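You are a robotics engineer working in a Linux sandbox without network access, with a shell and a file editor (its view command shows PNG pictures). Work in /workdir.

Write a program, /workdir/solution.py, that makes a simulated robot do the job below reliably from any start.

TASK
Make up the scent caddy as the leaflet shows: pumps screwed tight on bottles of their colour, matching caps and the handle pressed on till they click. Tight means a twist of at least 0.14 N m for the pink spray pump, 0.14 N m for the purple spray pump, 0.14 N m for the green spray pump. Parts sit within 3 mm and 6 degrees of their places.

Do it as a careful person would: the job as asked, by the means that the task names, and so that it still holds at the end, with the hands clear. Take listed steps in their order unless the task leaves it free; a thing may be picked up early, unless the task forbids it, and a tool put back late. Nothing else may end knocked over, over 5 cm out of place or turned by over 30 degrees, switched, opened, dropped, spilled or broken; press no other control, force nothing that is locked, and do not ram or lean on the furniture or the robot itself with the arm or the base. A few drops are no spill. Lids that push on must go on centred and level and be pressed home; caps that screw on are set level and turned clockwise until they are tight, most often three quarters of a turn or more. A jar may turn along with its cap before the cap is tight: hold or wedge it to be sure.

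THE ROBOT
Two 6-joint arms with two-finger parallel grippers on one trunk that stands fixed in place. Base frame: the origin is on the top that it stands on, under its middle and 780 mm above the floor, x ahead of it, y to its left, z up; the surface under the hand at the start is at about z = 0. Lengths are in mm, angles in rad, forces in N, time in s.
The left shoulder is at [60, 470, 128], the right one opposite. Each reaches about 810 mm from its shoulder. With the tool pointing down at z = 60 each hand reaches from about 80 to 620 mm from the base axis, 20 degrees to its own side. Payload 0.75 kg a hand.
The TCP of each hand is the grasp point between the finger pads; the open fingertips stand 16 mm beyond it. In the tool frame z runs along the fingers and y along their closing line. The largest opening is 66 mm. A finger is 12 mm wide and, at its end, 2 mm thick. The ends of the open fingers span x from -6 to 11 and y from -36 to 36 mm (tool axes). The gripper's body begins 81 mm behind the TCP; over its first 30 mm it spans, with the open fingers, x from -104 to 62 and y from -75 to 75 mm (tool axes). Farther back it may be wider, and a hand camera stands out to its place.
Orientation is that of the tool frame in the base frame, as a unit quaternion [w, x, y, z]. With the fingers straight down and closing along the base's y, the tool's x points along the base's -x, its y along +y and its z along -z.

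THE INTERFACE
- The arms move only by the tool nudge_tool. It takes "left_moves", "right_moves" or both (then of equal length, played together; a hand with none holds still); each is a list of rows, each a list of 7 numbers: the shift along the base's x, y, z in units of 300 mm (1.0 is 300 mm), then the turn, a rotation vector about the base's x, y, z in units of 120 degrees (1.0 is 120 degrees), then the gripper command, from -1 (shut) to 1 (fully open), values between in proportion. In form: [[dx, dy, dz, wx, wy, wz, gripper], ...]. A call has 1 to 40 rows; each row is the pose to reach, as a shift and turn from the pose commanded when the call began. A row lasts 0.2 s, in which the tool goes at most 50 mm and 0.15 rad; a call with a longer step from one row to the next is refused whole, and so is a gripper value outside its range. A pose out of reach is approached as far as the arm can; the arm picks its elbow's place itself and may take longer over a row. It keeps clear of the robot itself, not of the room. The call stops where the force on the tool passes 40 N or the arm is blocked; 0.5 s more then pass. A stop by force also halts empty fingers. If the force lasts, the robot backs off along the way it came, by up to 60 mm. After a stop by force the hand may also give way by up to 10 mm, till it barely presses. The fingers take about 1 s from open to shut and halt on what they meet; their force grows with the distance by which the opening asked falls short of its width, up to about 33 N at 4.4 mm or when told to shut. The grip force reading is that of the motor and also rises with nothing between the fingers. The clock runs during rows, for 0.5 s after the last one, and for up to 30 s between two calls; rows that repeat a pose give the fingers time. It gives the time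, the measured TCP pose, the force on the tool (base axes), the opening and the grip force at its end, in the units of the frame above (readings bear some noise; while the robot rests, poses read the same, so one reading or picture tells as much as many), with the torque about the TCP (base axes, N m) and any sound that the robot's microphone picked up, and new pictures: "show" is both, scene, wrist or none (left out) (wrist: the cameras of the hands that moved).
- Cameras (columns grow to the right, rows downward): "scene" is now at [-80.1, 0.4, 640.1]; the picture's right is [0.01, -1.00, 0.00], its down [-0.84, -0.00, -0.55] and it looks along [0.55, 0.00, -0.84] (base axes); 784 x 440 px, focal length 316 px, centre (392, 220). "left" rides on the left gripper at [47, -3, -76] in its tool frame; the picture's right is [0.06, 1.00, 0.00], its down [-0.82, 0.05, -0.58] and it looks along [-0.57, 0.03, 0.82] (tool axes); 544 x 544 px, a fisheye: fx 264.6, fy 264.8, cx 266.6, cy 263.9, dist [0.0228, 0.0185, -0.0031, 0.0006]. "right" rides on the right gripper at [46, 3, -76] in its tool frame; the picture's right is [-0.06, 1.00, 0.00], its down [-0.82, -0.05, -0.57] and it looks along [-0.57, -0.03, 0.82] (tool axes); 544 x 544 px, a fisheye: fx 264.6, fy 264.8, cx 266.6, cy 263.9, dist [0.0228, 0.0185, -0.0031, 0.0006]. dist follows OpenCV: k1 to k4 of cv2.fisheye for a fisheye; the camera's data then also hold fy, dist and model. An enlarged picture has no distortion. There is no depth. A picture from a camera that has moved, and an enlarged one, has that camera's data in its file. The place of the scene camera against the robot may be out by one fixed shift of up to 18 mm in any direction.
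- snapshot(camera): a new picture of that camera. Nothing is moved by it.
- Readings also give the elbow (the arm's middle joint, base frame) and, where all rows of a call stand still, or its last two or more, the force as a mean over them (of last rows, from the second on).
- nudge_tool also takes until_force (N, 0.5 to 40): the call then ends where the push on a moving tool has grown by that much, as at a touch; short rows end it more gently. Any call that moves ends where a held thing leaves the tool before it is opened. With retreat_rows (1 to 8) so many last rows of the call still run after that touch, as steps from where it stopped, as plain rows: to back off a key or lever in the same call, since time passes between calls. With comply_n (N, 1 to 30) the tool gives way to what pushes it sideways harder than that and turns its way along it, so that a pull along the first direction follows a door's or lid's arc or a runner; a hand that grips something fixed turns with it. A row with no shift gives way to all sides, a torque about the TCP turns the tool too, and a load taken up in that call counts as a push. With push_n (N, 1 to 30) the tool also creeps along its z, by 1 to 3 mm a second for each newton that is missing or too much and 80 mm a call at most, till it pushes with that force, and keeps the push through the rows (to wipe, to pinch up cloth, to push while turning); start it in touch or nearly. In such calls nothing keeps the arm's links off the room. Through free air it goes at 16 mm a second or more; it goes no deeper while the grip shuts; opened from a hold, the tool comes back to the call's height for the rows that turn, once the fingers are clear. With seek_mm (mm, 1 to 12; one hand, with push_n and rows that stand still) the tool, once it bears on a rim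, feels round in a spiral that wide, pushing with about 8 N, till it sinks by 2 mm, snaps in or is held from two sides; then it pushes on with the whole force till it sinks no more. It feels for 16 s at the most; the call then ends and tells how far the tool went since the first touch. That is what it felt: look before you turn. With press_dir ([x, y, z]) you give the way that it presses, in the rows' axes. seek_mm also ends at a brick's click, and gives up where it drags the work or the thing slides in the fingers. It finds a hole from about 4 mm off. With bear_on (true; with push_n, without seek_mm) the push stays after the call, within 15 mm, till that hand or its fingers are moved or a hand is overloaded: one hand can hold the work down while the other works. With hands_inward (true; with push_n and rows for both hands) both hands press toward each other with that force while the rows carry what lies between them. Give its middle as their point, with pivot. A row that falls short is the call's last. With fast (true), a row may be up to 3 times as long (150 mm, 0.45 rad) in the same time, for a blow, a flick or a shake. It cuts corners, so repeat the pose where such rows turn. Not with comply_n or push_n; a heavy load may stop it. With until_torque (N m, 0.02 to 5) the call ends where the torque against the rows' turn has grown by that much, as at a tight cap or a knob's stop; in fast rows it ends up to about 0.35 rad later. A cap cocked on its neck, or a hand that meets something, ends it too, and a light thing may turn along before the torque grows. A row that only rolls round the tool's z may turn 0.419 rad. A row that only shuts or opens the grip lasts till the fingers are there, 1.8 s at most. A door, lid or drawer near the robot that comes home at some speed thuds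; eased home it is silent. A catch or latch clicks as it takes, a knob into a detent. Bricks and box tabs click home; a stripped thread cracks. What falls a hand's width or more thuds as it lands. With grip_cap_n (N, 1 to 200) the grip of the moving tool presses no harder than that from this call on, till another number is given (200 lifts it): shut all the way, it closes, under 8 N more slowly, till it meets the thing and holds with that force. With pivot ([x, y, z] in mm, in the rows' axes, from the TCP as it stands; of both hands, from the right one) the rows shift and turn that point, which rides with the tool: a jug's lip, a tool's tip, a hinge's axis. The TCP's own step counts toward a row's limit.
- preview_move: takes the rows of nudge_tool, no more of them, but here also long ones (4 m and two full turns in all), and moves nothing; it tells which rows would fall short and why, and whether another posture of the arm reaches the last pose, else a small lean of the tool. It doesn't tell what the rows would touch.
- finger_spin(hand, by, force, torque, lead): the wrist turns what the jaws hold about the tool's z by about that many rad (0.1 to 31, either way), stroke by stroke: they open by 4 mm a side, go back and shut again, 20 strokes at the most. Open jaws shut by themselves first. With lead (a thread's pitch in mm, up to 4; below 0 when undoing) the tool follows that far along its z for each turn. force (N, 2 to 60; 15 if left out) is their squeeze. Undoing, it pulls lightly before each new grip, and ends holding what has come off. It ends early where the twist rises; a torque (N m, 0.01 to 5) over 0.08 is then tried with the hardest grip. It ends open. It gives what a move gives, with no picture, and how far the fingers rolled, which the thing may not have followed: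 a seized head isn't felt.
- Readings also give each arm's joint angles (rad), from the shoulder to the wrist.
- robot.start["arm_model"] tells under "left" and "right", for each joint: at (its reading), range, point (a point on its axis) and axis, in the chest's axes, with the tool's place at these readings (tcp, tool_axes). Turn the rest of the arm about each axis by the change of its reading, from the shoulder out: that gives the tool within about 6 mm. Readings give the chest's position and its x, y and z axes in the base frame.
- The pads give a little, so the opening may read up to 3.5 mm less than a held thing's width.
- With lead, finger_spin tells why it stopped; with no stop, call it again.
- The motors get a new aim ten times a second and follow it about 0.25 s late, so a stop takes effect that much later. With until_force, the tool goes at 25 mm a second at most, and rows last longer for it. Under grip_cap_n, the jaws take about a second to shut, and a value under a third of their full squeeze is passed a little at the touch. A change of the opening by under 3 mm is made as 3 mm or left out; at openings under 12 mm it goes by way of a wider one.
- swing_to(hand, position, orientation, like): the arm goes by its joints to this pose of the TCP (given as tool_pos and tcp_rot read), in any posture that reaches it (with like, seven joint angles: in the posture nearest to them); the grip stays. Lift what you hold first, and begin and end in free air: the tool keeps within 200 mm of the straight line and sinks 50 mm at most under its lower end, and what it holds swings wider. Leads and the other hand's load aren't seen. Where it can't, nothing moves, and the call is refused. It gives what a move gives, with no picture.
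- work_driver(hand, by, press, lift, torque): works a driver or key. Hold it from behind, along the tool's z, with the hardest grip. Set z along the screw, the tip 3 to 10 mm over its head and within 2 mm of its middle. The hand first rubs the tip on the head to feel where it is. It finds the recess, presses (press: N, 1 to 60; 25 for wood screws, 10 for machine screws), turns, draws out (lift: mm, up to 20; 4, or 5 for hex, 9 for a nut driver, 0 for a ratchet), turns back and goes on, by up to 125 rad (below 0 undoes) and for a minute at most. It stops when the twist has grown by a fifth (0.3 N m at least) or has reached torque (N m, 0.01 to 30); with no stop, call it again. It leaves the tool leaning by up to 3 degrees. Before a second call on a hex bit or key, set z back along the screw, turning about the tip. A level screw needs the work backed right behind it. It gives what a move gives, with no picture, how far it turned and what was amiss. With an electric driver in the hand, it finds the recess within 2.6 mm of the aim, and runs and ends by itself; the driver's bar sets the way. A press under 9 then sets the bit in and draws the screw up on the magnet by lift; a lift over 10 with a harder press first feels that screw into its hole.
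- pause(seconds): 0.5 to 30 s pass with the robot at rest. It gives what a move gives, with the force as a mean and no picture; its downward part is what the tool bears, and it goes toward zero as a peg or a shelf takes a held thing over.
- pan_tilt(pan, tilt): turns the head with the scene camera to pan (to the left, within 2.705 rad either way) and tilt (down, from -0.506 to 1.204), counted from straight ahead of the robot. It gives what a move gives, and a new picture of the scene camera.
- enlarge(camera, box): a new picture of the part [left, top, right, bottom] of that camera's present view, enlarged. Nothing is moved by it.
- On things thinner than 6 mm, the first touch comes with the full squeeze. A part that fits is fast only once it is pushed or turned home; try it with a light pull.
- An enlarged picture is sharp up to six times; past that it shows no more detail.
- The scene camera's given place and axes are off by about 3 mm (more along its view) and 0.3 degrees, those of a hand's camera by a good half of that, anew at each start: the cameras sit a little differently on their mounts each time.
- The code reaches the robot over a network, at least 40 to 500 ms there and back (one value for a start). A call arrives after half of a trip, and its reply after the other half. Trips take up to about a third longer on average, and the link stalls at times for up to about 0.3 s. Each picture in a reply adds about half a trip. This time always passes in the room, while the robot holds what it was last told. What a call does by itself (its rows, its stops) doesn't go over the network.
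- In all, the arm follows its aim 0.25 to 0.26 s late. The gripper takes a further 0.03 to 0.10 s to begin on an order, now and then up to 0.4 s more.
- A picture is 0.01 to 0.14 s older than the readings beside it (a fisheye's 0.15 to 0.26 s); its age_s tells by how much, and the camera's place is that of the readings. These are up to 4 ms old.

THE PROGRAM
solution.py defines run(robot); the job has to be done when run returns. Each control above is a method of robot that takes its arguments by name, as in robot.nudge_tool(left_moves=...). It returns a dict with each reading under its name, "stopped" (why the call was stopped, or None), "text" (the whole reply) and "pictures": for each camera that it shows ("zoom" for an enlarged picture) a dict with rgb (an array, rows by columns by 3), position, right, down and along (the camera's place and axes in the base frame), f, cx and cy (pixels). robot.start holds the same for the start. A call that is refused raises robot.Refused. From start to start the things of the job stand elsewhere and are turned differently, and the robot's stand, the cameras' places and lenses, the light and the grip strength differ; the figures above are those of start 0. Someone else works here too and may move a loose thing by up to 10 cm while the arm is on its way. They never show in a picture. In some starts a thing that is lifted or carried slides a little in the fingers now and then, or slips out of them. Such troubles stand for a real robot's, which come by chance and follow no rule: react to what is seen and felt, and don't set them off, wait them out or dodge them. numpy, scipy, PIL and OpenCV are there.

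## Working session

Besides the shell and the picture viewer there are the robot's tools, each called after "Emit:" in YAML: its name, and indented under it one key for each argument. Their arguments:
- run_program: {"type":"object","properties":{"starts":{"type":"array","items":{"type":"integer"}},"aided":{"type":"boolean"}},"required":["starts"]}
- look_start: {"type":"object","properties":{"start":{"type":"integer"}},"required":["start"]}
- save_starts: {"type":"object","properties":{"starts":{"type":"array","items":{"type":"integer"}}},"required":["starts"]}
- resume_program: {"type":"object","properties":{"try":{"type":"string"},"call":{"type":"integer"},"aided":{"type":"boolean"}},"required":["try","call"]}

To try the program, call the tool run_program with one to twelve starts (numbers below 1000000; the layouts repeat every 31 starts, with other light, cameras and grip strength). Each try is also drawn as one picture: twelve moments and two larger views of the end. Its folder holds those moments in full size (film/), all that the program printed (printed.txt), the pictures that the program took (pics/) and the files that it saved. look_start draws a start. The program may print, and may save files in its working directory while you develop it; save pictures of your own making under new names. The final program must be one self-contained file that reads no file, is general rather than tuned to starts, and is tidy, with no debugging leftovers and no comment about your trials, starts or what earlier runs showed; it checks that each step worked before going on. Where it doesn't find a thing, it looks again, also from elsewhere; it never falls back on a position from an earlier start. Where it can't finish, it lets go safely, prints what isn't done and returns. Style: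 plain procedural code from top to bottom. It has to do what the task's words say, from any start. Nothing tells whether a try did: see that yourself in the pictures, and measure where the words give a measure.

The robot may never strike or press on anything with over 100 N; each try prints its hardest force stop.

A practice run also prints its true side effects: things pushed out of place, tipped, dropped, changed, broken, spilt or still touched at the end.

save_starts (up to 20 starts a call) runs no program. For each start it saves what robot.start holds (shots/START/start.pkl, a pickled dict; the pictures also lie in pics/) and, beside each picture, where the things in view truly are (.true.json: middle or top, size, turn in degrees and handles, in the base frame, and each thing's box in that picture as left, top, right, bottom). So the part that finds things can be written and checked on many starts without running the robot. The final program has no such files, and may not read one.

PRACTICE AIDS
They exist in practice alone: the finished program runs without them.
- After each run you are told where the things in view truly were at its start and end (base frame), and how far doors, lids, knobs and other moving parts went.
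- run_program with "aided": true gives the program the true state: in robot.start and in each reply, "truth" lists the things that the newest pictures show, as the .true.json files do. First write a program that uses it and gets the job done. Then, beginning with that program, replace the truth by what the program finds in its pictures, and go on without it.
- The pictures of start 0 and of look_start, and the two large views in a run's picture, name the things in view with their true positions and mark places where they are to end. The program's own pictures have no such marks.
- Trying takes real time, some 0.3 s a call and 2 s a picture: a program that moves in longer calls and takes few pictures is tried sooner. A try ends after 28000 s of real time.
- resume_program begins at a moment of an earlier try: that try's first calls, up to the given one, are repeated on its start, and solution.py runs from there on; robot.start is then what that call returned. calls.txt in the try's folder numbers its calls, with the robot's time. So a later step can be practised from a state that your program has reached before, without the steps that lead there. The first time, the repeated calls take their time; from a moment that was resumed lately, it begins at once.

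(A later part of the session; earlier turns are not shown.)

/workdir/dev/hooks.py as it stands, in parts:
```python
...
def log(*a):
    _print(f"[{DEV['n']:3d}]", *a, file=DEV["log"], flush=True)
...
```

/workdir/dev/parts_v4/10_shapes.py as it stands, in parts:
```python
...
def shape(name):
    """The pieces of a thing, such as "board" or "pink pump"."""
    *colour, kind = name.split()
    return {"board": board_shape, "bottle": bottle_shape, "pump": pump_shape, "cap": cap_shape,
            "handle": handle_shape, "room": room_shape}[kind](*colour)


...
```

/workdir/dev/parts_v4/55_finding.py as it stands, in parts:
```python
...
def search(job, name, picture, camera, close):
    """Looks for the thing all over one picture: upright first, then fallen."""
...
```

```bash
cd /workdir && dev/lc 031_start2708 128 196 190
```

```text
[128] fit 0 left:[ 0.3 -0.2 0.1 0.1 0.1 -0.1] slip:[-0.1 0. -0. 0.8 -0.1 -0.1] head:[ 0.5 -0.1 0.3 0. 0. -0. ] board=0.91/994 pink bottle=0.90/168
[128] TRUTH pink bottle [334.0, 42.0, 76.0] yaw -90.0 tilt 1
[128] miss rise 17 beside 1.0 above 14.7 Fz 2.4
[129] t=182 nudge_tool left [ -3.1 -2.5 -21.8 0.4 -1.2 -0.4] -> [339.2 34.1 76.1] F [ 2.2 -2.5 11.2] w 33.3
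[131] fit 0 left:[-0.3 0.1 0.1 -0. -0.1 0.1] slip:[-0. -0. -0.3 0.2 0.2 0.2] head:[-0.2 0. 0.3 -0. -0. 0. ] board=0.86/976 pink bottle=0.91/141
[131] TRUTH pink bottle [336.0, 41.0, 61.0] yaw -90.0 tilt 0
[131] miss rise -2 beside 0.8 above -0.2 Fz 11.2
[131] miss rise 0 beside 0.8 above -0.2 Fz 11.2
[132] t=185 nudge_tool left [ 1. -1.4 4.6 -0.2 -0.1 0. ] -> [339. 34. 76.1] F [-2.6 3.6 4.1] w 33.3
[133] t=187 nudge_tool left [ 0. 0. 0. 0. -0. 0.] -> [338.8 34.4 76. ] F [-0.9 0.9 -0.7] w 51.2
[134] t=190 nudge_tool left [ 0.1 1.1 80.8 -1.8 -1.1 0.2] -> [338.1 35.7 137.4] F [-0.4 0.6 -3.8] w 51.2
[136] fit 0 left:[-0.6 0.2 0.1 -0. -0. -0. ] pink bottle:[ 1. -0.6 -0.4 0.1 -0.3 0.1] head:[-0.4 0.3 0.1 -0. -0. -0. ] board=0.85/1107 pink bottle=0.94/248
[136] < put left board True t=190 cpu=4
[136] place pink bottle [ 1. -0.6 -0.4] lean 0.3 heading 0.1 True
[136] > survey
[137] t=196 nudge_tool left [-112.9 369.8 163.6 -1.1 2. 90.7] -> [227.8 399.5 323.4] F [ 3. -1.9 4.8] w 51.2
[138] < survey t=196 cpu=0
[138] place pink pump [ 48.9 -369. -17. ] lean 0.3 heading 0.6 False
[138] PLAN pink pump right at [ 390.4 -332.1 85. ] lean 0 tool tilt 33 stop False
[138] > take pink pump
[139] t=198 nudge_tool right [ 0. 0. 0. -0. 0. 0.] -> [ 231.7 -402.2 319.5] F [2.9 1.9 3.6] w 45.1
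[140] t=202 nudge_tool right [ 158.5 67.8 -146.5 21. -26.4 73.3] -> [ 389.8 -337. 176.1] F [0.4 0.8 4.1] w 45.1
[141] fit 0 right:[-0.2 -2.5 -1. 0. -0. -0.3] pink pump:[-0.3 -0.2 -0. 0. 0. -0.4] board=0.93/267 pink pump=0.88/83
[141] TRUTH pink pump [385.0, -327.0, 71.0] yaw -90.0 tilt 0
[142] t=205 nudge_tool right [ -1.5 5.7 -28.2 0.5 0. 0.3] -> [ 390.9 -335.5 146.5] F [ 1.1 -0.4 3.1] w 45.1
[143] fit 0 right:[-0.3 0.3 0.3 -0. -0. -0.1] pink pump:[-0. 0.2 -0.1 0. 0. 0.3] board=1.00/212 pink pump=0.84/106
[143] miss rise 40 beside 1.3 above 37.9 Fz 3.1
[144] t=207 nudge_tool right [ 0.7 -2.8 -19.8 -0.1 0.2 0.1] -> [ 390.5 -336.2 127.5] F [1.7 0.5 3.4] w 45.1
[145] fit 0 right:[-0.1 -0.1 -0.2 -0.1 0.1 -0.1] pink pump:[ 0.1 0.1 -0. 0. 0. 0.5] board=0.99/199 pink pump=0.80/114
[145] miss rise 20 beside 1.4 above 18.9 Fz 3.4
[146] t=209 nudge_tool right [ 0.1 0.5 -18.7 0.5 0.1 0.7] -> [ 389.7 -335.8 107.7] F [0.8 0.7 2.4] w 45.1
[147] fit 0 right:[ 0.3 0.5 0.5 -0.1 0. -0.1] pink pump:[0. 0.4 0.1 0. 0. 0.8] board=0.98/205 pink pump=0.74/127
[147] miss rise 0 beside 0.8 above -0.4 Fz 2.4
[148] t=211 nudge_tool right [0. 0. 0. 0. 0. 0.] {'grip_cap_n': 200} -> [ 390.5 -334.8 108.1] F [2.6 1.1 5. ] w 25.5
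[149] t=212 nudge_tool right [0. 0. 0. 0. 0. 0.] {'grip_cap_n': 200} -> [ 390.5 -334.8 108.1] F [2.8 0.2 3.3] w 25.5
[150] t=215 nudge_tool right [ 0.6 -2.6 93.6 -0.6 -1.4 -0.6] -> [ 387.2 -336.5 191.9] F [-0.9 -0.5 -4.2] w 25.5
[151] fit 0 right:[-0.4 -0.8 -0.3 0.2 -0.1 0.2] slip:[-0.7 -1.4 0. -0.1 -0.4 0.3] board=0.92/240 pink pump=0.81/154
[151] TRUTH pink pump [382.0, -329.0, 155.0] yaw -90.0 tilt 0
[151] < take pink pump True t=215 cpu=2
[151] > put right pink bottle
[152] t=220 nudge_tool right [-48.2 369.7 46.8 -0.2 -0.9 -18.4] -> [337.8 35.4 240.6] F [1.4 2.9 3.3] w 25.5
[154] fit 0 right:[ 0.8 1.1 2. 0. -0.1 -0.1] slip:[ 0.2 0.2 -0.3 0.1 -0.1 -0.1] head:[-0.2 0.2 -0.1 0. -0. -0. ] board=0.79/765 pink pump=0.83/216
[154] TRUTH pink pump [336.0, 43.0, 205.0] yaw -108.0 tilt 1
[155] t=222 nudge_tool right [-0. -4.7 -7.3 1.3 -0.2 0.5] -> [336.2 34.3 224.8] F [ 5.2 11.1 4.2] w 25.5
[157] fit 0 right:[-0.6 0.1 0.1 0. -0. 0. ] slip:[-0.1 -0.2 -0.1 -0. 0. 0.1] head:[-0.1 0.2 -0.1 0. -0. -0. ] board=0.77/769 pink pump=0.78/212
[157] TRUTH pink pump [334.0, 41.0, 187.0] yaw -107.0 tilt 0
[157] miss rise 100 beside 2.0 above 99.8 Fz 4.2
[158] t=225 nudge_tool right [ 2.2 -0.2 -19.3 0.1 0. 0. ] -> [339.7 33.5 207.9] F [4.8 9.5 3. ] w 25.5
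[160] fit 0 right:[ 0.2 0. 0.2 -0.1 0. -0. ] slip:[-0. 0.1 0.1 0. 0.2 0. ] head:[-0. 0.2 -0.1 0. -0. -0. ] board=0.78/757 pink pump=0.79/205
[160] TRUTH pink pump [338.0, 40.0, 170.0] yaw -108.0 tilt 0
[160] miss rise 81 beside 1.8 above 83.0 Fz 3.0
[161] t=227 nudge_tool right [ -5.5 3.2 -26.1 -0.3 -0.1 0.4] -> [336.7 34.3 188.1] F [3.8 6. 3.1] w 25.5
[163] fit 0 right:[ 0.2 -0. -0.4 0. 0. -0. ] slip:[-0.1 0.1 0.1 -0. 0.2 -0. ] head:[ 0.1 0.2 -0. 0. -0. -0. ] board=0.78/761 pink pump=0.82/178
[163] TRUTH pink pump [335.0, 41.0, 150.0] yaw -107.0 tilt 0
[163] miss rise 60 beside 1.2 above 62.4 Fz 3.1
[164] t=230 nudge_tool right [ 4.5 -1.1 -42. -1.3 0.9 -0.6] -> [337. 34.3 150.8] F [1.3 2.3 3.6] w 25.5
[166] fit 0 right:[ 0.3 0.1 0.9 0.2 -0.1 0.1] slip:[ 0. 0. 0.1 0. -0.3 -0.1] head:[ 0. 0.2 0. 0. -0. -0. ] board=0.80/754 pink pump=0.76/116
[166] TRUTH pink pump [334.0, 40.0, 113.0] yaw -107.0 tilt 1
[166] miss rise 36 beside 1.1 above 26.1 Fz 3.6
[167] t=232 nudge_tool right [ 0.8 -0.7 -15.8 0.2 0.2 -0.3] -> [337.8 32.4 135.4] F [1. 1.1 2.6] w 25.5
[169] fit 0 right:[ 0.1 -0. -0.9 -0. 0.1 0.1] slip:[-0.1 0.2 0.1 -0.5 -0.5 0.6] head:[ 0. 0.2 0.1 0. -0. -0. ] board=0.81/737 pink pump=0.75/85
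[169] TRUTH pink pump [335.0, 39.0, 97.0] yaw -108.0 tilt 1
[169] miss rise 15 beside 1.2 above 9.1 Fz 2.6
[170] t=235 nudge_tool right [ -3.6 3.3 -12.3 -1.4 -0.8 0.9] -> [338.2 34.1 131.3] F [-3.5 -5.3 6.2] w 25.5
[172] fit 0 right:[-0.2 -0.2 -0.8 0.1 -0.1 -0.1] slip:[ 0.5 -0.1 -1.4 0.5 0.1 -0.5] head:[ 0. 0.1 0. 0. -0. -0. ] board=0.81/730 pink pump=0.64/81
[172] TRUTH pink pump [336.0, 41.0, 94.0] yaw -107.0 tilt 1
[172] miss rise 4 beside 0.3 above 6.3 Fz 6.2
[173] t=237 nudge_tool right [ 3.7 -0.5 -7.4 0.2 0.8 -0.1] -> [339.2 37.6 130.7] F [-4.2 -5.9 12. ] w 25.5
[175] fit 0 right:[-0.3 0.4 5.2 0.5 -0.3 -0. ] slip:[-0.1 -0.1 0.8 0.1 0.7 -0. ] head:[-0.7 -0.4 0.8 -0. -0. -0. ] board=0.82/732 pink pump=0.68/81
[175] TRUTH pink pump [336.0, 44.0, 89.0] yaw -107.0 tilt 1
[175] miss rise -2 beside 3.3 above 6.0 Fz 12.0
[176] t=240 nudge_tool right [ 1. 2.7 10.2 1.1 -0.5 -0.1] -> [338.6 36.8 130.9] F [-3.7 -5.2 3.8] w 25.5
[177] t=244 nudge_tool right [ -0.5 -2. 122.7 0.7 -0.4 -0.3] -> [339.1 35.8 241. ] F [-4.7 -7.1 -5.6] w 25.5
[178] t=245 nudge_tool right [-3.5 -3.4 4.8 0.3 -0.4 0. ] -> [339.6 34.7 240.8] F [5.5 8.4 0.2] w 25.5
[180] fit 0 right:[-0.2 -0.5 -3.9 -0.7 0.3 -0.1] slip:[-0.4 0.2 0.4 -0.2 -0.2 0.2] head:[-0.2 0.1 0.1 0. -0. -0. ] board=0.86/782 pink pump=0.39/218
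[180] fit 1 right:[-0.1 -0.4 -4.3 -0.7 0.3 -0.1] slip:[ -3.5 0.3 4.6 -1. -11.1 0.7] head:[-0.3 0.8 0.2 -0. -0. -0.1] board=0.85/781 pink pump=0.26/206
[180] UNSEEN ['pink pump']
[180] TRUTH pink pump [337.0, 41.0, 199.0] yaw -107.0 tilt 2
[181] t=249 nudge_tool right [ 0.7 1.2 -2.3 -0.4 0.2 0.1] -> [339.5 34.4 241.7] F [2.3 3.7 0.1] w 25.5
[182] t=251 nudge_tool right [ 0.2 0.6 5.2 0.3 -0.1 0. ] -> [339.3 33.8 246.7] F [-2.4 -5.8 -6.2] w 25.5
[183] t=252 nudge_tool right [-3.6 0.5 -2.8 0.6 0.3 0.1] -> [337.5 36.2 245.9] F [ 6.1 10.2 3.6] w 25.5
[185] fit 0 right:[-0.1 -0.3 -3.8 -0.7 0.4 -0.1] slip:[-0.4 -0. 0.5 0.5 -0.5 -0.5] head:[-0.2 0.1 0.1 0. -0. -0. ] board=0.84/774 pink pump=0.36/217
[185] fit 1 right:[-0.2 -0.3 -4.4 -0.7 0.3 -0. ] slip:[ -2.6 0.1 3.8 -0.5 -12.4 0.5] head:[-0.3 0.8 0.2 -0. -0. -0.1] board=0.83/775 pink pump=0.25/208
[185] UNSEEN ['pink pump']
[185] TRUTH pink pump [335.0, 43.0, 204.0] yaw -107.0 tilt 1
[186] t=256 nudge_tool right [ 0.9 0.4 2.8 -0.2 -0.1 -0.1] -> [337.1 35.7 245.2] F [ 2. 3.1 -2.9] w 25.5
[187] t=257 nudge_tool right [-0.1 -0.2 0.2 -0. -0. -0. ] -> [336.7 34.9 245.1] F [-0.1 -2.9 -3.1] w 25.5
[187] < put right pink bottle False t=257 cpu=8
[187] > set_aside right
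[187] > put right board
[187] < put right board False t=257 cpu=0
[187] < set_aside right t=257 cpu=0
[187] PRINT Stopped: the pink pump could not be put down
[188] t=260 nudge_tool left [-0.2 -0.3 0.2 0. -0. -0.1] -> [227.5 399.6 323.4] F [ 2.5 -0.5 3.6] w 51.2
[189] t=262 nudge_tool right [-0.5 -1.1 -0.8 -0.4 0.2 -0. ] -> [336.5 34.5 244.7] F [ 1.8 2.6 -1.4] w 25.5
[189] > set_aside right
[189] > put right board
[189] < put right board False t=262 cpu=0
[189] < set_aside right t=262 cpu=0
[190] t=264 nudge_tool right [-0.2 -0.3 -0.2 -0.1 0.1 -0. ] -> [336.5 34.5 244.7] F [ 2. 3.2 -1.4] w 25.5
[191] t=266 nudge_tool right [ 0. 0. 0. -0. -0. -0.] -> [336.1 33.3 244.6] F [-1.9 -4.4 -4.4] w 44.5 {'heard': 'thud'}
[192] t=269 nudge_tool right [ 1.3 2.6 45.4 -1.5 0.7 0.1] -> [336.3 35.1 299.6] F [ -7.5 -13.1 -7. ] w 44.5
[194] fit 0 right:[-0.5 -0.2 -4. -0.7 0.3 -0. ] pink pump:[-0. 0.4 -0. -0.3 0.2 0.1] head:[-0.4 -0.1 -0.1 0. -0. -0. ] board=0.86/234 pink pump=0.11/285
[194] fit 1 right:[ 0.1 -0.1 -4.4 -0.6 0.4 0. ] pink pump:[ 0.6 2.8 4.4 8.7 3.5 -0.9] head:[-0.9 -0.1 -0.3 -0. -0.1 -0. ] board=0.84/230 pink pump=0.15/280
[194] UNSEEN ['pink pump']
[194] TRUTH pink pump [335.0, 59.0, 100.0] yaw -108.0 tilt 15
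[195] t=275 nudge_tool right [-112. -436.4 18. -16.4 29. -59.5] -> [ 228.8 -397.9 322.8] F [2.3 1.9 5.4] w 44.5
[196] fit final head:[-0.4 -0. 0.1 -0. -0. 0. ] green bottle:[ 0.1 0.1 -0.1 0.1 0. 0. ] purple bottle:[ 0.3 0.1 0.1 0. -0.2 0.1] pink bottle:[-0. -0.5 -0. 0.1 -0. -0.6] board=0.85/771 green 
[196] FINAL {'green bottle': (0.94, 150), 'purple bottle': (0.99, 160), 'pink bottle': (0.1, 160)}
[196] PRINT Not done: pink bottle, pink pump, purple pump, green pump, pink cap, purple cap, green cap, handle
```

```bash
cd /workdir && grep -n "put \|screw\|PRINT\|UNSEEN\|place " runs/031_start1011/log.txt | tail -40 | cut -c1-170; echo; grep -n "put \|screw\|PRINT\|UNSEEN\|place " runs/031_start2304/log.txt | tail -22 | cut -c1-170
```

```text
52:[ 24]    place green bottle [-29.8 382.5  -4.1] lean 0.3 heading -0.8 False
77:[ 37] > put left board
103:[ 57] < put left board True t=89 cpu=4
104:[ 57]    place green bottle [ 0.9 -0.7 -0.5] lean 0.3 heading 0.8 True
108:[ 59]    place purple bottle [-29.5 170.1  -4.1] lean 0.6 heading -0.2 False
133:[ 72] > put left board
159:[ 92] < put left board True t=135 cpu=5
160:[ 92]    place purple bottle [ 0.8 -0.6 -0.4] lean 0.6 heading 0.2 True
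164:[ 94]    place pink bottle [-29.7 183.3  -4.1] lean 0.4 heading -0.9 False
189:[107] > put left board
215:[127] < put left board True t=181 cpu=4
216:[127]    place pink bottle [ 1.2 -0.6 -0.4] lean 0.5 heading 0.3 True
220:[129]    place pink pump [  47.5 -368.9  -16.8] lean 0.5 heading -1.4 False
245:[142] > put right pink bottle
284:[171] < put right pink bottle True t=236 cpu=6
285:[171]    place pink pump [1.3 1.5 0.3] lean 1.8 heading -14.8 True
286:[171] > screw_tight pink pump
351:[265]    place pink bottle [ 0.2 -0.3  0.6] lean 0.6 heading -2.4 True
357:[269]    place pink bottle [ 0.5 -0.3  0.3] lean 0.6 heading -2.4 True
358:[269]    place pink pump [ 1.7  0.  -8.9] lean 2.0 heading 2.4 True
359:[269] < screw_tight pink pump  t=397 cpu=5
363:[271]    place purple pump [  49.5 -244.6  -17.3] lean 0.7 heading -0.1 False
388:[284] > put right purple bottle
429:[316]    UNSEEN ['purple pump']
436:[321]    UNSEEN ['purple pump']
440:[323] < put right purple bottle False t=467 cpu=11
442:[323] > put right board
443:[323] < put right board False t=467 cpu=0
445:[323] PRINT Stopped: the purple pump could not be put down
449:[325] > put right board
450:[325] < put right board False t=472 cpu=0
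457:[330]    UNSEEN ['purple pump']
462:[332] PRINT Not done: purple bottle, pink pump, purple pump, green pump, pink cap, purple cap, green cap, handle

52:[ 23]    place green bottle [-29.9 382.6  -4.1] lean 0.5 heading -0.8 False
77:[ 36] > put left board
103:[ 56] < put left board True t=88 cpu=4
104:[ 56]    place green bottle [ 0.7 -0.9 -0.6] lean 0.2 heading 0.4 True
110:[ 58]    place purple bottle [-29.6 170.2  -4.1] lean 0.7 heading -0.3 False
135:[ 71] > put left board
161:[ 91] < put left board True t=136 cpu=4
162:[ 91]    place purple bottle [ 0.4 -0.4 -0.5] lean 0.5 heading 1.4 True
168:[ 93]    place pink bottle [-29.7 183.3  -4.1] lean 0.6 heading -0.8 False
193:[106] > put left board
219:[126] < put left board True t=182 cpu=4
220:[126]    place pink bottle [ 0.3 -0.1 -0.6] lean 0.4 heading 0.2 True
226:[128]    place pink pump [  49.2 -369.7  -18. ] lean 0.4 heading -1.7 False
251:[141] > put right pink bottle
357:[223] < put right pink bottle False t=293 cpu=15
359:[223] > put right board
360:[223] < put right board False t=293 cpu=0
362:[223] PRINT Stopped: the pink pump could not be put down
366:[225] > put right board
367:[225] < put right board False t=298 cpu=0
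374:[230]    UNSEEN ['pink pump']
379:[232] PRINT Not done: pink pump, purple pump, green pump, pink cap, purple cap, green cap, handle
```

```bash
cd /workdir && dev/pic 031_start2708 171 172 174 175 && python3 -c "
import cv2,numpy as np
i=cv2.imread('/tmp/pic.jpg');w=i.shape[1]//2
cv2.imwrite('/tmp/pic.jpg',np.vstack([i[:,:w],i[:,w:2*w]]))"
```

```text
['/workdir/runs/031_start2708/pics/197_right.png', '/workdir/runs/031_start2708/pics/198_zoom.png', '/workdir/runs/031_start2708/pics/200_right.png', '/workdir/runs/031_start2708/pics/201_zoom.png']
```

View /tmp/pic.jpg

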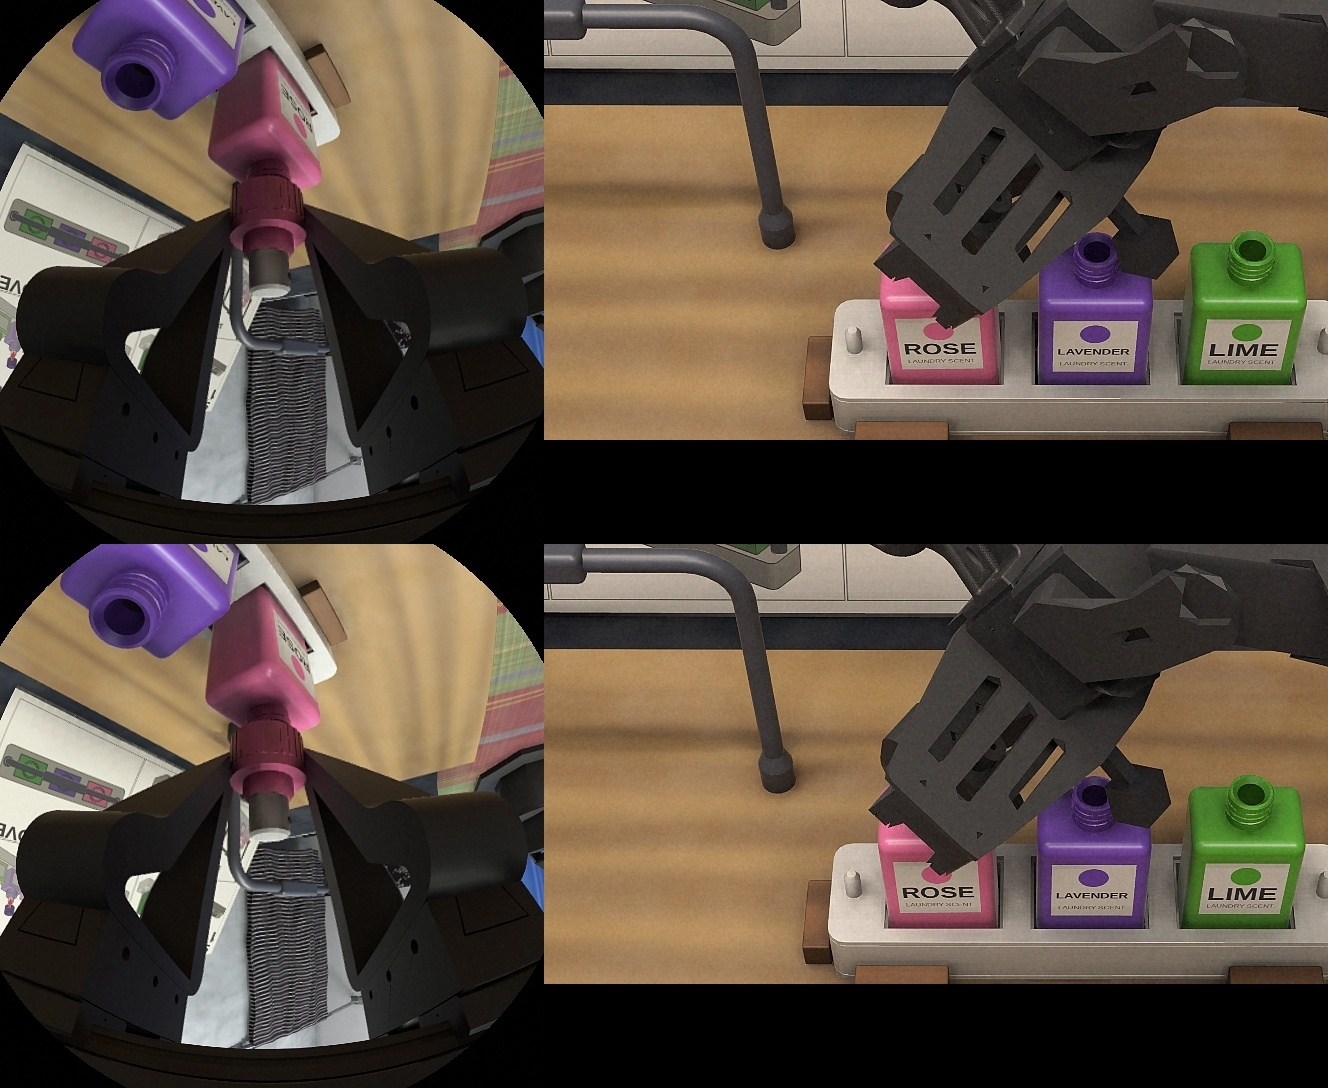

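```bash
cd /workdir && dev/pic 031_start2708 153 171 174 179 >/dev/null && python3 -c "
import cv2,numpy as np
i=cv2.imread('/tmp/pic.jpg')
cs=[cv2.resize(i[40:340,k*544+150:k*544+390],None,fx=1.7,fy=1.7) for k in range(4)]
cv2.imwrite('/tmp/pic.jpg',np.hstack(cs))"; dev/lc 031_start1011 298 316 170; echo; dev/lc 031_start2304 155 172 170
```

```text
[299] fit 0 right:[-0.4 0.1 0.3 -0.1 0. 0.1] slip:[-0. 0.1 0.2 -0. 0.2 0. ] head:[ 0.4 -0.4 -0.4 -0. -0. 0.1] board=0.91/930 purple pump=0.78/115
[299] TRUTH purple pump [335.0, -21.0, 117.0] yaw -105.0 tilt 0
[299] miss rise 36 beside 0.8 above 28.3 Fz 2.6
[300] t=438 nudge_tool right [-3.9 0.7 -4.9 1.3 -1.5 1.2] -> [340.8 -27.3 138.6] F [5.4 7.6 0.8] w 25.5
[302] fit 0 right:[ 0.2 -0. -0.2 0. 0. 0. ] slip:[-0.1 -0.2 0.2 0.9 -0.4 -0.6] head:[ 0.4 -0.4 -0.4 -0. -0. 0.1] board=0.87/941 purple pump=0.79/78
[302] TRUTH purple pump [335.0, -22.0, 100.0] yaw -105.0 tilt 1
[302] miss rise 15 beside 1.8 above 11.2 Fz 0.8
[303] t=441 nudge_tool right [ 0.9 -0.1 -16.4 -0.3 1.6 -0.5] -> [339.1 -26. 132. ] F [-0.1 2.3 6.2] w 25.5
[305] fit 0 right:[ 0.2 0.4 -0.1 0. -0.1 -0. ] slip:[-0. -0.1 0. 0.3 0.1 -0.2] head:[ 0.4 -0.5 -0.4 -0. -0. 0.1] board=0.88/943 purple pump=0.79/73
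[305] TRUTH purple pump [333.0, -21.0, 94.0] yaw -105.0 tilt 1
[305] miss rise 4 beside 0.5 above 4.8 Fz 6.2
[306] t=443 nudge_tool right [ 3.1 -0.3 -14.9 -0.5 1.1 -0.5] -> [342.9 -23.8 132.3] F [-2.5 -3.4 11.2] w 25.5
[308] fit 0 right:[-0.6 -0.4 0.4 -0.1 0.2 0. ] slip:[-0.1 -0. 0.1 0. -0.1 -0. ] head:[ 0.4 -0.5 -0.4 -0. -0. 0.1] board=0.91/942 purple pump=0.78/77
[308] TRUTH purple pump [337.0, -18.0, 94.0] yaw -105.0 tilt 2
[308] miss rise -2 beside 4.0 above 5.5 Fz 11.2
[309] t=446 nudge_tool right [ 1.7 3.1 8.9 1.1 -0.7 -0. ] -> [342.1 -25.2 127.7] F [-4.1 -6.1 0.5] w 25.5
[310] t=450 nudge_tool right [ 0.2 -0.7 118.2 0. 0.1 -0.8] -> [342.8 -25. 239.3] F [-5.7 -8.6 -5.5] w 25.5
[311] t=451 nudge_tool right [-5.5 -3.1 17.6 0.9 -1.2 0.8] -> [341.5 -26.2 243.7] F [-0.2 -1.5 -3.9] w 25.5
[313] fit 0 right:[ 0.1 0.2 -0.4 -0.1 -0.1 -0.2] slip:[ 1.4 0.4 -1.3 -0.4 -3.2 0.2] head:[ 0.2 -0.1 -0.4 -0. -0. 0. ] board=0.92/945 purple pump=0.43/237
[313] fit 1 right:[ 0.4 0.8 -0.1 -0.3 0. -0.3] slip:[-1.8 0.4 1.3 -1. -8.6 0.2] head:[ 0.2 -0.3 -0.5 0. -0. 0. ] board=0.91/949 purple pump=0.23/223
[313] TRUTH purple pump [335.0, -22.0, 205.0] yaw -105.0 tilt 1
[314] t=454 nudge_tool right [ 1.5 4. -32.2 -4.3 2. 0.5] -> [340.5 -24.9 225.7] F [-5.5 -7.6 -4.3] w 25.5
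[316] fit 0 right:[ 0.2 0.1 0.2 0. 0. -0.1] slip:[ 0.1 0. -0.1 -1. -0. 0.6] head:[ 0.2 -0.1 -0.4 -0. -0. 0. ] board=0.91/962 purple pump=0.36/231
[316] fit 1 right:[ 0.5 0.2 0.6 0. 0.1 -0.1] slip:[ 4. 0.7 -4.4 -4.4 19.9 5.5] head:[ 0.1 -0.2 -0.6 -0. -0. 0. ] board=0.91/959 purple pump=0.23/310
[316] UNSEEN ['purple pump']
[316] TRUTH purple pump [333.0, -23.0, 188.0] yaw -105.0 tilt 4

[156] fit 0 right:[ 0.4 0.2 0.5 0.1 -0. 0. ] slip:[ 0.1 -0.1 -0.1 -0. -0.7 0.1] head:[-0.2 -0.5 0.5 -0. -0. 0. ] board=0.92/642 pink pump=0.78/117
[156] TRUTH pink pump [333.0, 43.0, 120.0] yaw -105.0 tilt 0
[156] miss rise 36 beside 1.7 above 31.4 Fz 2.0
[157] t=225 nudge_tool right [ 4.3 -1.7 -21.1 -0.6 0.4 -0.2] -> [330.3 42.5 136.8] F [0.5 2.2 3.3] w 25.5
[159] fit 0 right:[ 0.1 0.1 -0.4 -0. 0. -0. ] slip:[ 0.2 0. -0.5 -0.1 -0.2 0.2] head:[-0.3 -0.4 0.5 -0. -0. 0. ] board=0.93/633 pink pump=0.76/88
[159] TRUTH pink pump [333.0, 45.0, 100.0] yaw -105.0 tilt 1
[159] miss rise 15 beside 3.3 above 12.1 Fz 3.3
[160] t=228 nudge_tool right [ 1.9 -2. 43.4 1.5 -1.3 0.3] -> [332.5 38.4 157.7] F [-0.5 -0.4 -4.7] w 25.5
[161] t=229 nudge_tool right [ -3.8 3.4 -42.1 -1.8 0.6 0.2] -> [332.9 41.1 138. ] F [1.1 1. 3.1] w 25.5
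[163] fit 0 right:[-0.1 0.2 -0.2 -0. -0.1 0. ] slip:[ 0. -0.1 -0.2 0.2 0.1 -0.1] head:[-0.3 -0.5 0.5 -0. -0. 0. ] board=0.92/636 pink pump=0.61/90
[163] TRUTH pink pump [335.0, 43.0, 102.0] yaw -105.0 tilt 1
[163] miss rise 15 beside 1.5 above 13.7 Fz 3.1
[164] t=232 nudge_tool right [ 1.7 -2.9 -9.1 0.6 0.5 -0.3] -> [331.3 42.6 129.7] F [2.3 4.4 6.4] w 25.5
[166] fit 0 right:[-0. -0.1 -0.1 -0. -0.1 0.1] slip:[ 0.1 0. -0.1 -0.1 0.2 0.2] head:[-0.6 -0.6 0.6 -0. -0. 0.1] board=0.88/619 pink pump=0.69/81
[166] TRUTH pink pump [334.0, 45.0, 94.0] yaw -105.0 tilt 0
[166] miss rise 4 beside 2.9 above 5.4 Fz 6.4
[167] t=234 nudge_tool right [ 1.9 -3. -14.2 -1.1 0.2 -0.6] -> [332.1 43. 129.1] F [-0.7 1.8 11.5] w 25.5
[169] fit 0 right:[-0.3 -0. 0.2 0. -0. -0. ] slip:[-0.3 0. 0.1 0.3 2.6 -0.3] head:[-0.8 -0.6 0.7 -0. -0. 0. ] board=0.86/615 pink pump=0.74/80
[169] TRUTH pink pump [335.0, 45.0, 94.0] yaw -105.0 tilt 1
[169] miss rise -2 beside 2.8 above 5.1 Fz 11.5
[170] t=237 nudge_tool right [-0.5 5.9 11.2 1.4 -0.7 0.3] -> [332.4 43.2 129.3] F [-5.1 -7.5 3.9] w 25.5
[171] t=241 nudge_tool right [ -1.6 -1.9 126.6 1. -0.6 0.7] -> [333.5 41.8 243. ] F [-4.4 -8.5 -5.5] w 25.5
[172] t=243 nudge_tool right [-0.5 -4.6 7.6 2.2 -2.1 15. ] -> [331.4 41.4 243.9] F [ 6.1 11.5 4.1] w 25.5
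```

View /tmp/pic.jpg

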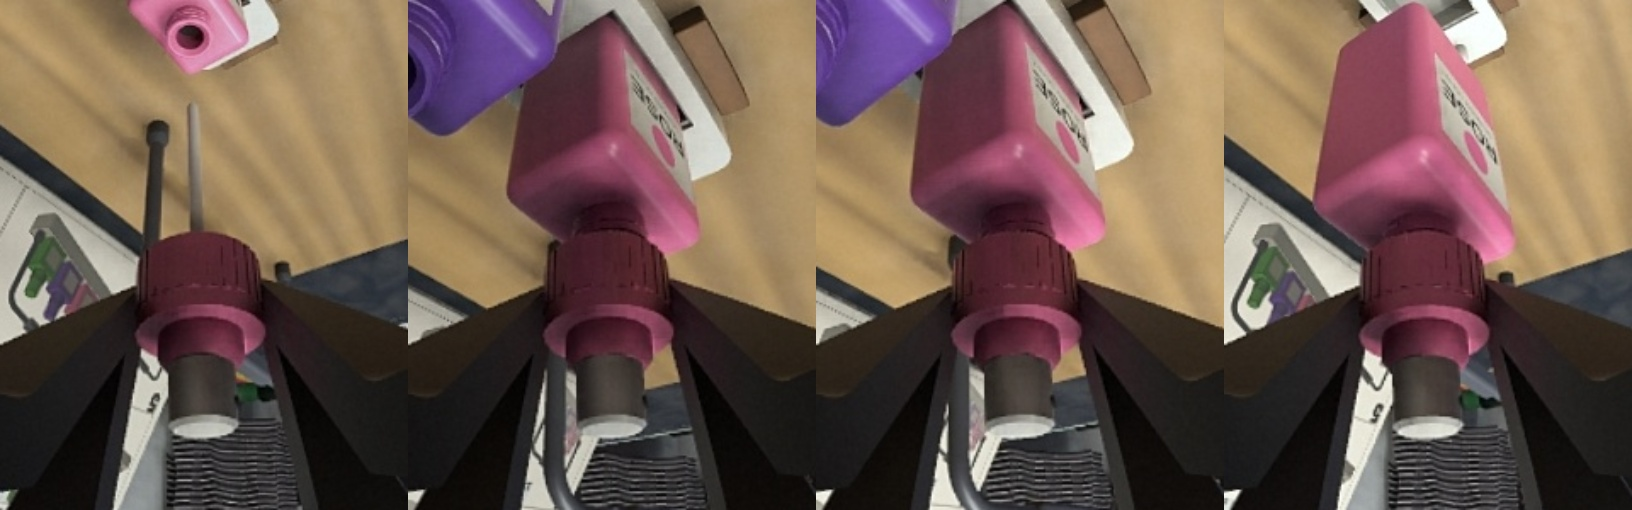

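```bash
cd /workdir && cat > dev/pp <<'EOF'
#!/usr/bin/env python3
# usage: pp RUN... : last stages of each pump put
import sys,re,glob
for run in sys.argv[1:]:
  for d in sorted(glob.glob(f'/workdir/runs/{run}_start*')):
    L=open(d+'/log.txt').read().split('\n'); inp=False
    for l in L:
        if re.search(r'> put \w+ \w+ bottle',l): inp=True; out=[]; col=l.split()[-2]; tz=None; c0=l[:5]
        elif inp and 'TRUTH' in l:
            m=re.search(r'\[([-\d.]+), ([-\d.]+), ([-\d.]+)\] yaw \S+ tilt (\d+)',l); tz=f"{float(m[1]):.0f},{float(m[2]):.0f},{float(m[3]):.0f}/{m[4]}"
        elif inp and 'miss rise' in l:
            m=re.search(r'rise (\S+) beside (\S+) above (\S+) Fz (\S+)',l)
            if m[1] in('4','-2'): out.append(f"r{m[1]}: b{m[2]} a{m[3]} F{m[4]} ({tz})")
        elif inp and '< put' in l:
            inp=False; print(d.split('/')[-1].replace('_start',' '),c0,col[:4],' | '.join(out[:6]))
EOF
chmod +x dev/pp; dev/pp 022 026 028 031 | cut -c1-200
```

```text
022 1 [148] pink r4: b0.8 a0.2 F4.3 (334,41,89/0) | r-2: b1.9 a0.1 F3.7 (335,41,89/1)
022 1 [299] purp r4: b1.4 a5.1 F5.6 (335,-20,94/1) | r-2: b3.5 a5.3 F12.9 (337,-19,94/2) | r4: b2.0 a5.1 F10.2 (336,-20,94/2) | r-2: b3.2 a4.1 F16.1 (337,-18,94/4) | r4: b1.9 a-0.2 F6.7 (336,-20,89/0)
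022 13 [161] pink r4: b0.5 a0.8 F1.3 (334,93,89/1) | r-2: b1.7 a0.6 F4.1 (335,94,89/1)
022 13 [328] purp r4: b0.4 a3.6 F2.3 (334,30,92/1) | r-2: b1.7 a-0.2 F5.9 (334,30,89/0)
022 13 [474] gree r4: b0.4 a3.9 F1.2 (333,-33,93/1) | r-2: b1.5 a0.6 F5.4 (335,-34,89/1)
022 14 [150] pink r4: b3.6 a4.0 F9.2 (336,44,93/0) | r-2: b1.8 a0.1 F4.2 (336,42,89/0)
022 14 [307] purp r4: b2.3 a5.3 F7.5 (335,-18,94/1) | r-2: b2.1 a-0.1 F10.3 (335,-19,89/0)
022 14 [446] gree r4: b0.8 a4.0 F5.3 (334,-83,93/1) | r-2: b1.6 a0.1 F1.6 (334,-83,89/0)
022 7 [146] pink r4: b1.5 a2.8 F1.9 (335,43,91/1) | r-2: b1.0 a0.5 F6.6 (336,42,89/1)
022 7 [294] purp r4: b1.4 a0.3 F5.1 (335,-19,89/1) | r-2: b2.1 a0.4 F2.7 (335,-19,89/1)
022 7 [441] gree r4: b0.8 a1.8 F1.4 (336,-82,91/1) | r-2: b0.9 a0.1 F1.2 (336,-82,89/1)
026 110 [154] pink r4: b0.3 a0.8 F0.3 (335,42,89/1) | r-2: b2.3 a0.9 F-0.6 (335,41,89/1)
026 110 [311] purp r4: b0.8 a3.5 F0.3 (334,-22,93/1) | r-2: b1.1 a0.0 F1.0 (335,-22,90/2)
026 110 [450] gree r4: b1.0 a2.7 F2.4 (335,-82,92/1) | r-2: b1.1 a0.5 F4.9 (335,-83,89/1)
026 146 [157] pink r4: b0.7 a0.9 F3.1 (336,42,89/0) | r-2: b1.7 a0.8 F3.3 (336,43,89/0)
026 146 [336] purp r4: b3.1 a5.4 F4.1 (334,-17,94/1) | r-2: b5.3 a3.2 F13.5 (335,-19,92/6)
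026 146 [497] gree r4: b2.4 a-0.0 F4.3 (334,-82,89/1) | r-2: b3.8 a0.2 F4.7 (334,-81,89/0)
026 182 [145] pink r4: b1.1 a1.2 F2.7 (336,93,89/1) | r-2: b0.5 a1.1 F2.7 (336,93,89/1)
026 182 [302] purp r4: b1.9 a5.0 F7.2 (334,31,94/1) | r-2: b2.7 a4.8 F15.8 (335,31,94/1) | r4: b3.0 a5.2 F11.8 (337,32,94/1) | r-2: b2.3 a-0.4 F9.5 (336,31,89/1)
026 182 [565] gree r4: b1.3 a3.8 F2.7 (335,-32,92/2) | r-2: b2.3 a0.2 F6.0 (336,-32,89/0)
026 36 [146] pink r4: b2.2 a0.6 F1.4 (335,43,89/1) | r-2: b1.9 a2.2 F-0.5 (335,42,89/2)
026 36 [304] purp r4: b0.8 a1.4 F-0.2 (334,-19,90/1) | r-2: b1.0 a0.4 F3.2 (335,-20,89/1)
026 36 [449] gree r4: b1.7 a1.6 F-1.2 (333,-82,90/1) | r-2: b1.3 a0.1 F4.9 (335,-81,89/1)
026 77 [145] pink r4: b0.7 a0.7 F4.2 (335,42,89/1) | r-2: b1.7 a0.7 F5.3 (336,42,89/0)
026 77 [289] purp r4: b3.1 a4.1 F3.0 (336,-18,93/1) | r-2: b1.2 a0.6 F5.1 (335,-21,89/1)
026 77 [440] gree r4: b0.9 a2.3 F0.7 (333,-82,91/1) | r-2: b1.0 a-0.5 F9.3 (334,-83,89/0)
028 1001 [148] pink r4: b1.8 a5.7 F5.4 (336,94,94/1) | r-2: b2.2 a5.6 F10.9 (336,94,94/1) | r4: b0.7 a6.4 F2.7 (335,93,95/1) | r-2: b1.3 a0.5 F7.2 (336,93,89/1)
028 1001 [326] purp r4: b1.7 a0.1 F5.4 (336,30,89/1) | r-2: b2.7 a0.4 F2.9 (336,30,89/1)
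028 1001 [491] gree r4: b0.3 a2.3 F2.8 (334,-33,91/1) | r-2: b2.9 a0.2 F8.2 (335,-31,89/1)
028 1004 [153] pink r4: b0.5 a0.6 F3.0 (335,40,89/1) | r-2: b1.7 a0.5 F4.9 (336,41,89/0)
028 1004 [314] purp r4: b0.5 a5.5 F2.5 (335,-20,94/1) | r-2: b0.8 a0.8 F8.0 (335,-20,89/1)
028 1004 [460] gree r4: b0.6 a0.9 F1.2 (334,-84,89/1) | r-2: b1.3 a0.7 F4.2 (335,-83,89/0)
028 1009 [150] pink r4: b1.7 a0.3 F5.4 (334,42,89/1) | r-2: b2.0 a0.2 F4.9 (333,42,89/1)
028 1009 [297] purp r4: b4.0 a4.9 F9.4 (334,-17,94/0) | r-2: b3.7 a5.2 F6.6 (334,-17,94/1) | r4: b1.0 a0.3 F4.0 (334,-20,89/0) | r-2: b1.7 a0.4 F4.5 (335,-19,89/1)
028 1009 [490] gree r4: b3.5 a5.1 F9.4 (333,-79,94/0) | r-2: b3.6 a4.9 F13.6 (334,-79,94/1) | r4: b0.7 a1.5 F2.0 (334,-83,89/0) | r-2: b1.1 a0.2 F5.5 (334,-82,89/0)
028 1010 [153] pink r4: b1.1 a5.3 F2.1 (335,44,94/1) | r-2: b1.2 a2.2 F5.0 (336,42,89/1)
028 1010 [312] purp r4: b1.8 a-0.4 F4.8 (334,-20,89/1) | r-2: b3.0 a-0.4 F7.4 (335,-20,89/1)
028 1010 [463] gree r4: b0.9 a3.8 F0.3 (334,-81,93/1) | r-2: b1.4 a0.8 F4.1 (334,-82,89/1)
028 1011 [152] pink r4: b1.5 a2.1 F2.7 (335,44,89/1) | r-2: b1.6 a0.5 F9.9 (336,44,89/1)
028 1011 [301] purp r4: b0.5 a1.5 F1.9 (334,-22,91/0) | r-2: b1.7 a-0.2 F9.0 (335,-20,89/0)
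028 1011 [447] gree r4: b2.0 a4.5 F4.8 (334,-80,94/1) | r-2: b2.3 a4.7 F8.8 (335,-79,94/2) | r4: b0.3 a1.9 F1.8 (334,-82,91/1) | r-2: b1.7 a-0.4 F5.7 (335,-81,89/1)
028 1013 [151] pink r4: b1.1 a0.7 F0.9 (335,93,89/1) | r-2: b0.9 a0.6 F2.8 (335,92,89/1)
028 1013 [301] purp r4: b1.9 a0.2 F5.5 (335,29,89/1) | r-2: b2.6 a-0.3 F3.8 (336,30,89/0)
028 1013 [469] gree r4: b1.6 a0.8 F0.7 (334,-33,90/2) | r-2: b1.6 a-0.0 F2.3 (336,-31,89/0)
028 1015 [152] pink r4: b0.5 a1.0 F4.9 (335,41,89/0) | r-2: b0.2 a2.9 F4.4 (336,41,89/1)
028 1015 [308] purp r4: b3.0 a5.8 F7.2 (334,-17,94/1) | r-2: b2.4 a5.4 F13.5 (334,-18,94/1) | r4: b1.1 a1.8 F-0.7 (335,-19,90/1) | r-2: b0.7 a0.3 F2.6 (334,-21,89/1)
028 1015 [482] gree r4: b1.1 a0.4 F4.8 (334,-82,89/0) | r-2: b1.6 a0.4 F7.5 (334,-82,89/0)
028 1018 [142] pink r4: b3.1 a5.1 F4.0 (336,43,93/0) | r-2: b0.4 a0.4 F5.6 (336,41,89/0)
028 1018 [286] purp r4: b0.8 a0.7 F0.1 (334,-22,89/1) | r-2: b0.5 a1.0 F3.8 (335,-21,89/1)
028 1018 [426] gree r4: b0.8 a3.3 F2.3 (334,-83,92/0) | r-2: b1.8 a0.7 F8.3 (336,-81,89/1)
028 1021 [142] pink r4: b1.9 a0.5 F4.9 (334,42,89/0) | r-2: b2.4 a0.6 F1.9 (334,42,89/0)
028 1021 [293] purp r4: b0.7 a0.1 F0.1 (334,-21,89/1) | r-2: b1.3 a0.1 F0.4 (334,-22,89/1)
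028 1021 [437] gree r4: b0.2 a1.3 F3.3 (336,-81,90/1) | r-2: b0.2 a0.6 F2.1 (335,-81,89/1)
028 994 [188] pink r4: b3.7 a5.4 F7.3 (335,47,94/0) | r-2: b4.4 a5.2 F13.2 (337,46,94/3) | r4: b1.6 a0.7 F1.5 (336,42,89/1) | r-2: b2.8 a0.7 F4.8 (337,44,89/1)
031 1011 [142] pink r4: b1.1 a3.4 F1.9 (336,41,91/1) | r-2: b1.9 a0.6 F5.1 (335,42,89/1)
031 1011 [284] purp r4: b0.5 a4.8 F6.2 (333,-21,94/1) | r-2: b4.0 a5.5 F11.2 (337,-18,94/2)
031 2001 [147] pink r4: b1.0 a2.3 F1.5 (334,44,90/1) | r-2: b3.0 a0.7 F6.1 (335,45,90/2)
031 2001 [304] purp r4: b0.4 a4.0 F1.5 (335,-18,92/2) | r-2: b0.5 a0.7 F3.6 (334,-19,89/0)
031 2001 [449] gree r4: b0.3 a2.1 F-0.2 (334,-82,91/1) | r-2: b2.6 a0.2 F4.1 (334,-81,89/1)
031 2102 [149] pink r4: b1.3 a2.2 F0.1 (335,40,89/1) | r-2: b3.0 a0.4 F4.3 (337,42,89/1)
031 2102 [306] purp r4: b1.7 a4.7 F7.6 (333,-19,94/0) | r-2: b3.1 a5.1 F13.6 (335,-17,94/1) | r4: b2.0 a4.9 F7.8 (335,-19,89/0) | r-2: b1.7 a0.1 F9.9 (336,-19,89/1)
031 2102 [477] gree r4: b1.4 a4.2 F4.7 (334,-81,93/1) | r-2: b1.6 a0.3 F4.3 (334,-82,89/0)
031 2203 [141] pink r4: b0.5 a0.8 F2.7 (335,41,89/0) | r-2: b2.2 a0.8 F4.1 (336,43,89/1)
031 2203 [288] purp r4: b0.7 a5.1 F3.9 (336,-20,94/1) | r-2: b1.6 a0.4 F10.3 (336,-19,89/0)
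031 2203 [439] gree r4: b2.3 a0.7 F-0.3 (334,-83,90/2) | r-2: b0.9 a0.2 F1.2 (336,-82,89/1)
031 2304 [141] pink r4: b2.9 a5.4 F6.4 (334,45,94/0) | r-2: b2.8 a5.1 F11.5 (335,45,94/1) | r4: b2.4 a5.2 F4.5 (332,43,94/1) | r-2: b3.8 a5.2 F10.0 (334,45,94/1) | r4: b1.9 a5.5 F7.9 (334,45,94/1) | r
031 2405 [147] pink r4: b0.7 a0.6 F-0.7 (335,42,89/0) | r-2: b0.9 a0.6 F1.2 (335,42,89/1)
031 2405 [295] purp r4: b2.1 a5.5 F9.4 (335,-17,94/1) | r-2: b2.4 a5.5 F9.9 (335,-17,94/2) | r4: b0.8 a3.8 F2.1 (334,-19,93/2) | r-2: b0.4 a0.4 F1.8 (335,-20,89/1)
031 2405 [475] gree r4: b1.6 a0.3 F2.7 (334,-83,89/0) | r-2: b2.4 a-0.0 F0.9 (335,-83,89/0)
031 2506 [157] pink r4: b0.8 a1.6 F1.8 (334,42,90/0) | r-2: b1.0 a0.2 F4.7 (335,42,89/0)
031 2506 [309] purp r4: b0.5 a5.8 F2.6 (334,-20,94/1) | r-2: b1.9 a0.5 F10.8 (335,-19,89/1)
031 2506 [454] gree r4: b1.9 a0.7 F2.8 (334,-82,89/0) | r-2: b1.7 a-0.1 F5.2 (334,-82,89/0)
031 2607 [142] pink r4: b1.0 a0.7 F1.3 (336,41,89/0) | r-2: b2.5 a0.3 F7.3 (337,43,89/1)
031 2607 [289] purp r4: b3.1 a0.7 F2.6 (334,-19,90/1) | r-2: b4.0 a-0.0 F3.9 (334,-19,89/1)
031 2607 [434] gree r4: b3.2 a4.9 F6.7 (335,-79,94/1) | r-2: b4.3 a5.1 F12.8 (336,-79,94/1) | r4: b1.0 a2.8 F0.4 (335,-81,91/1) | r-2: b0.3 a0.5 F2.7 (335,-81,89/0)
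031 2708 [151] pink r4: b0.3 a6.3 F6.2 (336,41,94/1) | r-2: b3.3 a6.0 F12.0 (336,44,89/1)
031 2809 [145] pink r4: b0.8 a2.8 F-0.1 (336,41,89/0) | r-2: b1.8 a3.0 F3.5 (336,41,89/1)
031 2809 [288] purp r4: b0.6 a0.2 F1.2 (334,-20,90/0) | r-2: b1.7 a-0.1 F2.2 (335,-21,89/1)
031 2809 [428] gree r4: b0.9 a0.0 F3.8 (335,-82,89/0) | r-2: b1.8 a-0.3 F7.1 (335,-81,89/0)
031 2910 [140] pink r4: b0.8 a7.0 F3.5 (338,92,95/1) | r-2: b5.6 a6.5 F12.5 (339,97,95/2) | r4: b2.3 a3.1 F2.0 (335,91,92/1) | r-2: b3.4 a0.7 F5.6 (335,93,89/2)
031 2910 [308] purp r4: b1.1 a5.1 F2.3 (334,31,94/1) | r-2: b0.9 a0.2 F5.2 (335,30,89/1)
031 2910 [459] gree r4: b1.0 a4.2 F0.8 (334,-31,93/2) | r-2: b0.3 a-0.2 F2.9 (334,-32,89/1)
031 994 [145] pink r4: b1.7 a6.0 F8.5 (336,42,94/1) | r-2: b4.2 a5.9 F13.2 (337,44,94/2) | r4: b0.4 a0.4 F2.2 (334,41,89/1) | r-2: b2.0 a0.5 F4.7 (335,42,89/1)
031 994 [322] purp r4: b0.5 a4.1 F1.7 (334,-20,93/0) | r-2: b2.6 a-0.3 F8.8 (336,-18,89/1)
031 994 [467] gree r4: b0.9 a2.0 F-1.0 (336,-82,91/3) | r-2: b1.1 a0.6 F2.6 (336,-82,89/0)
```

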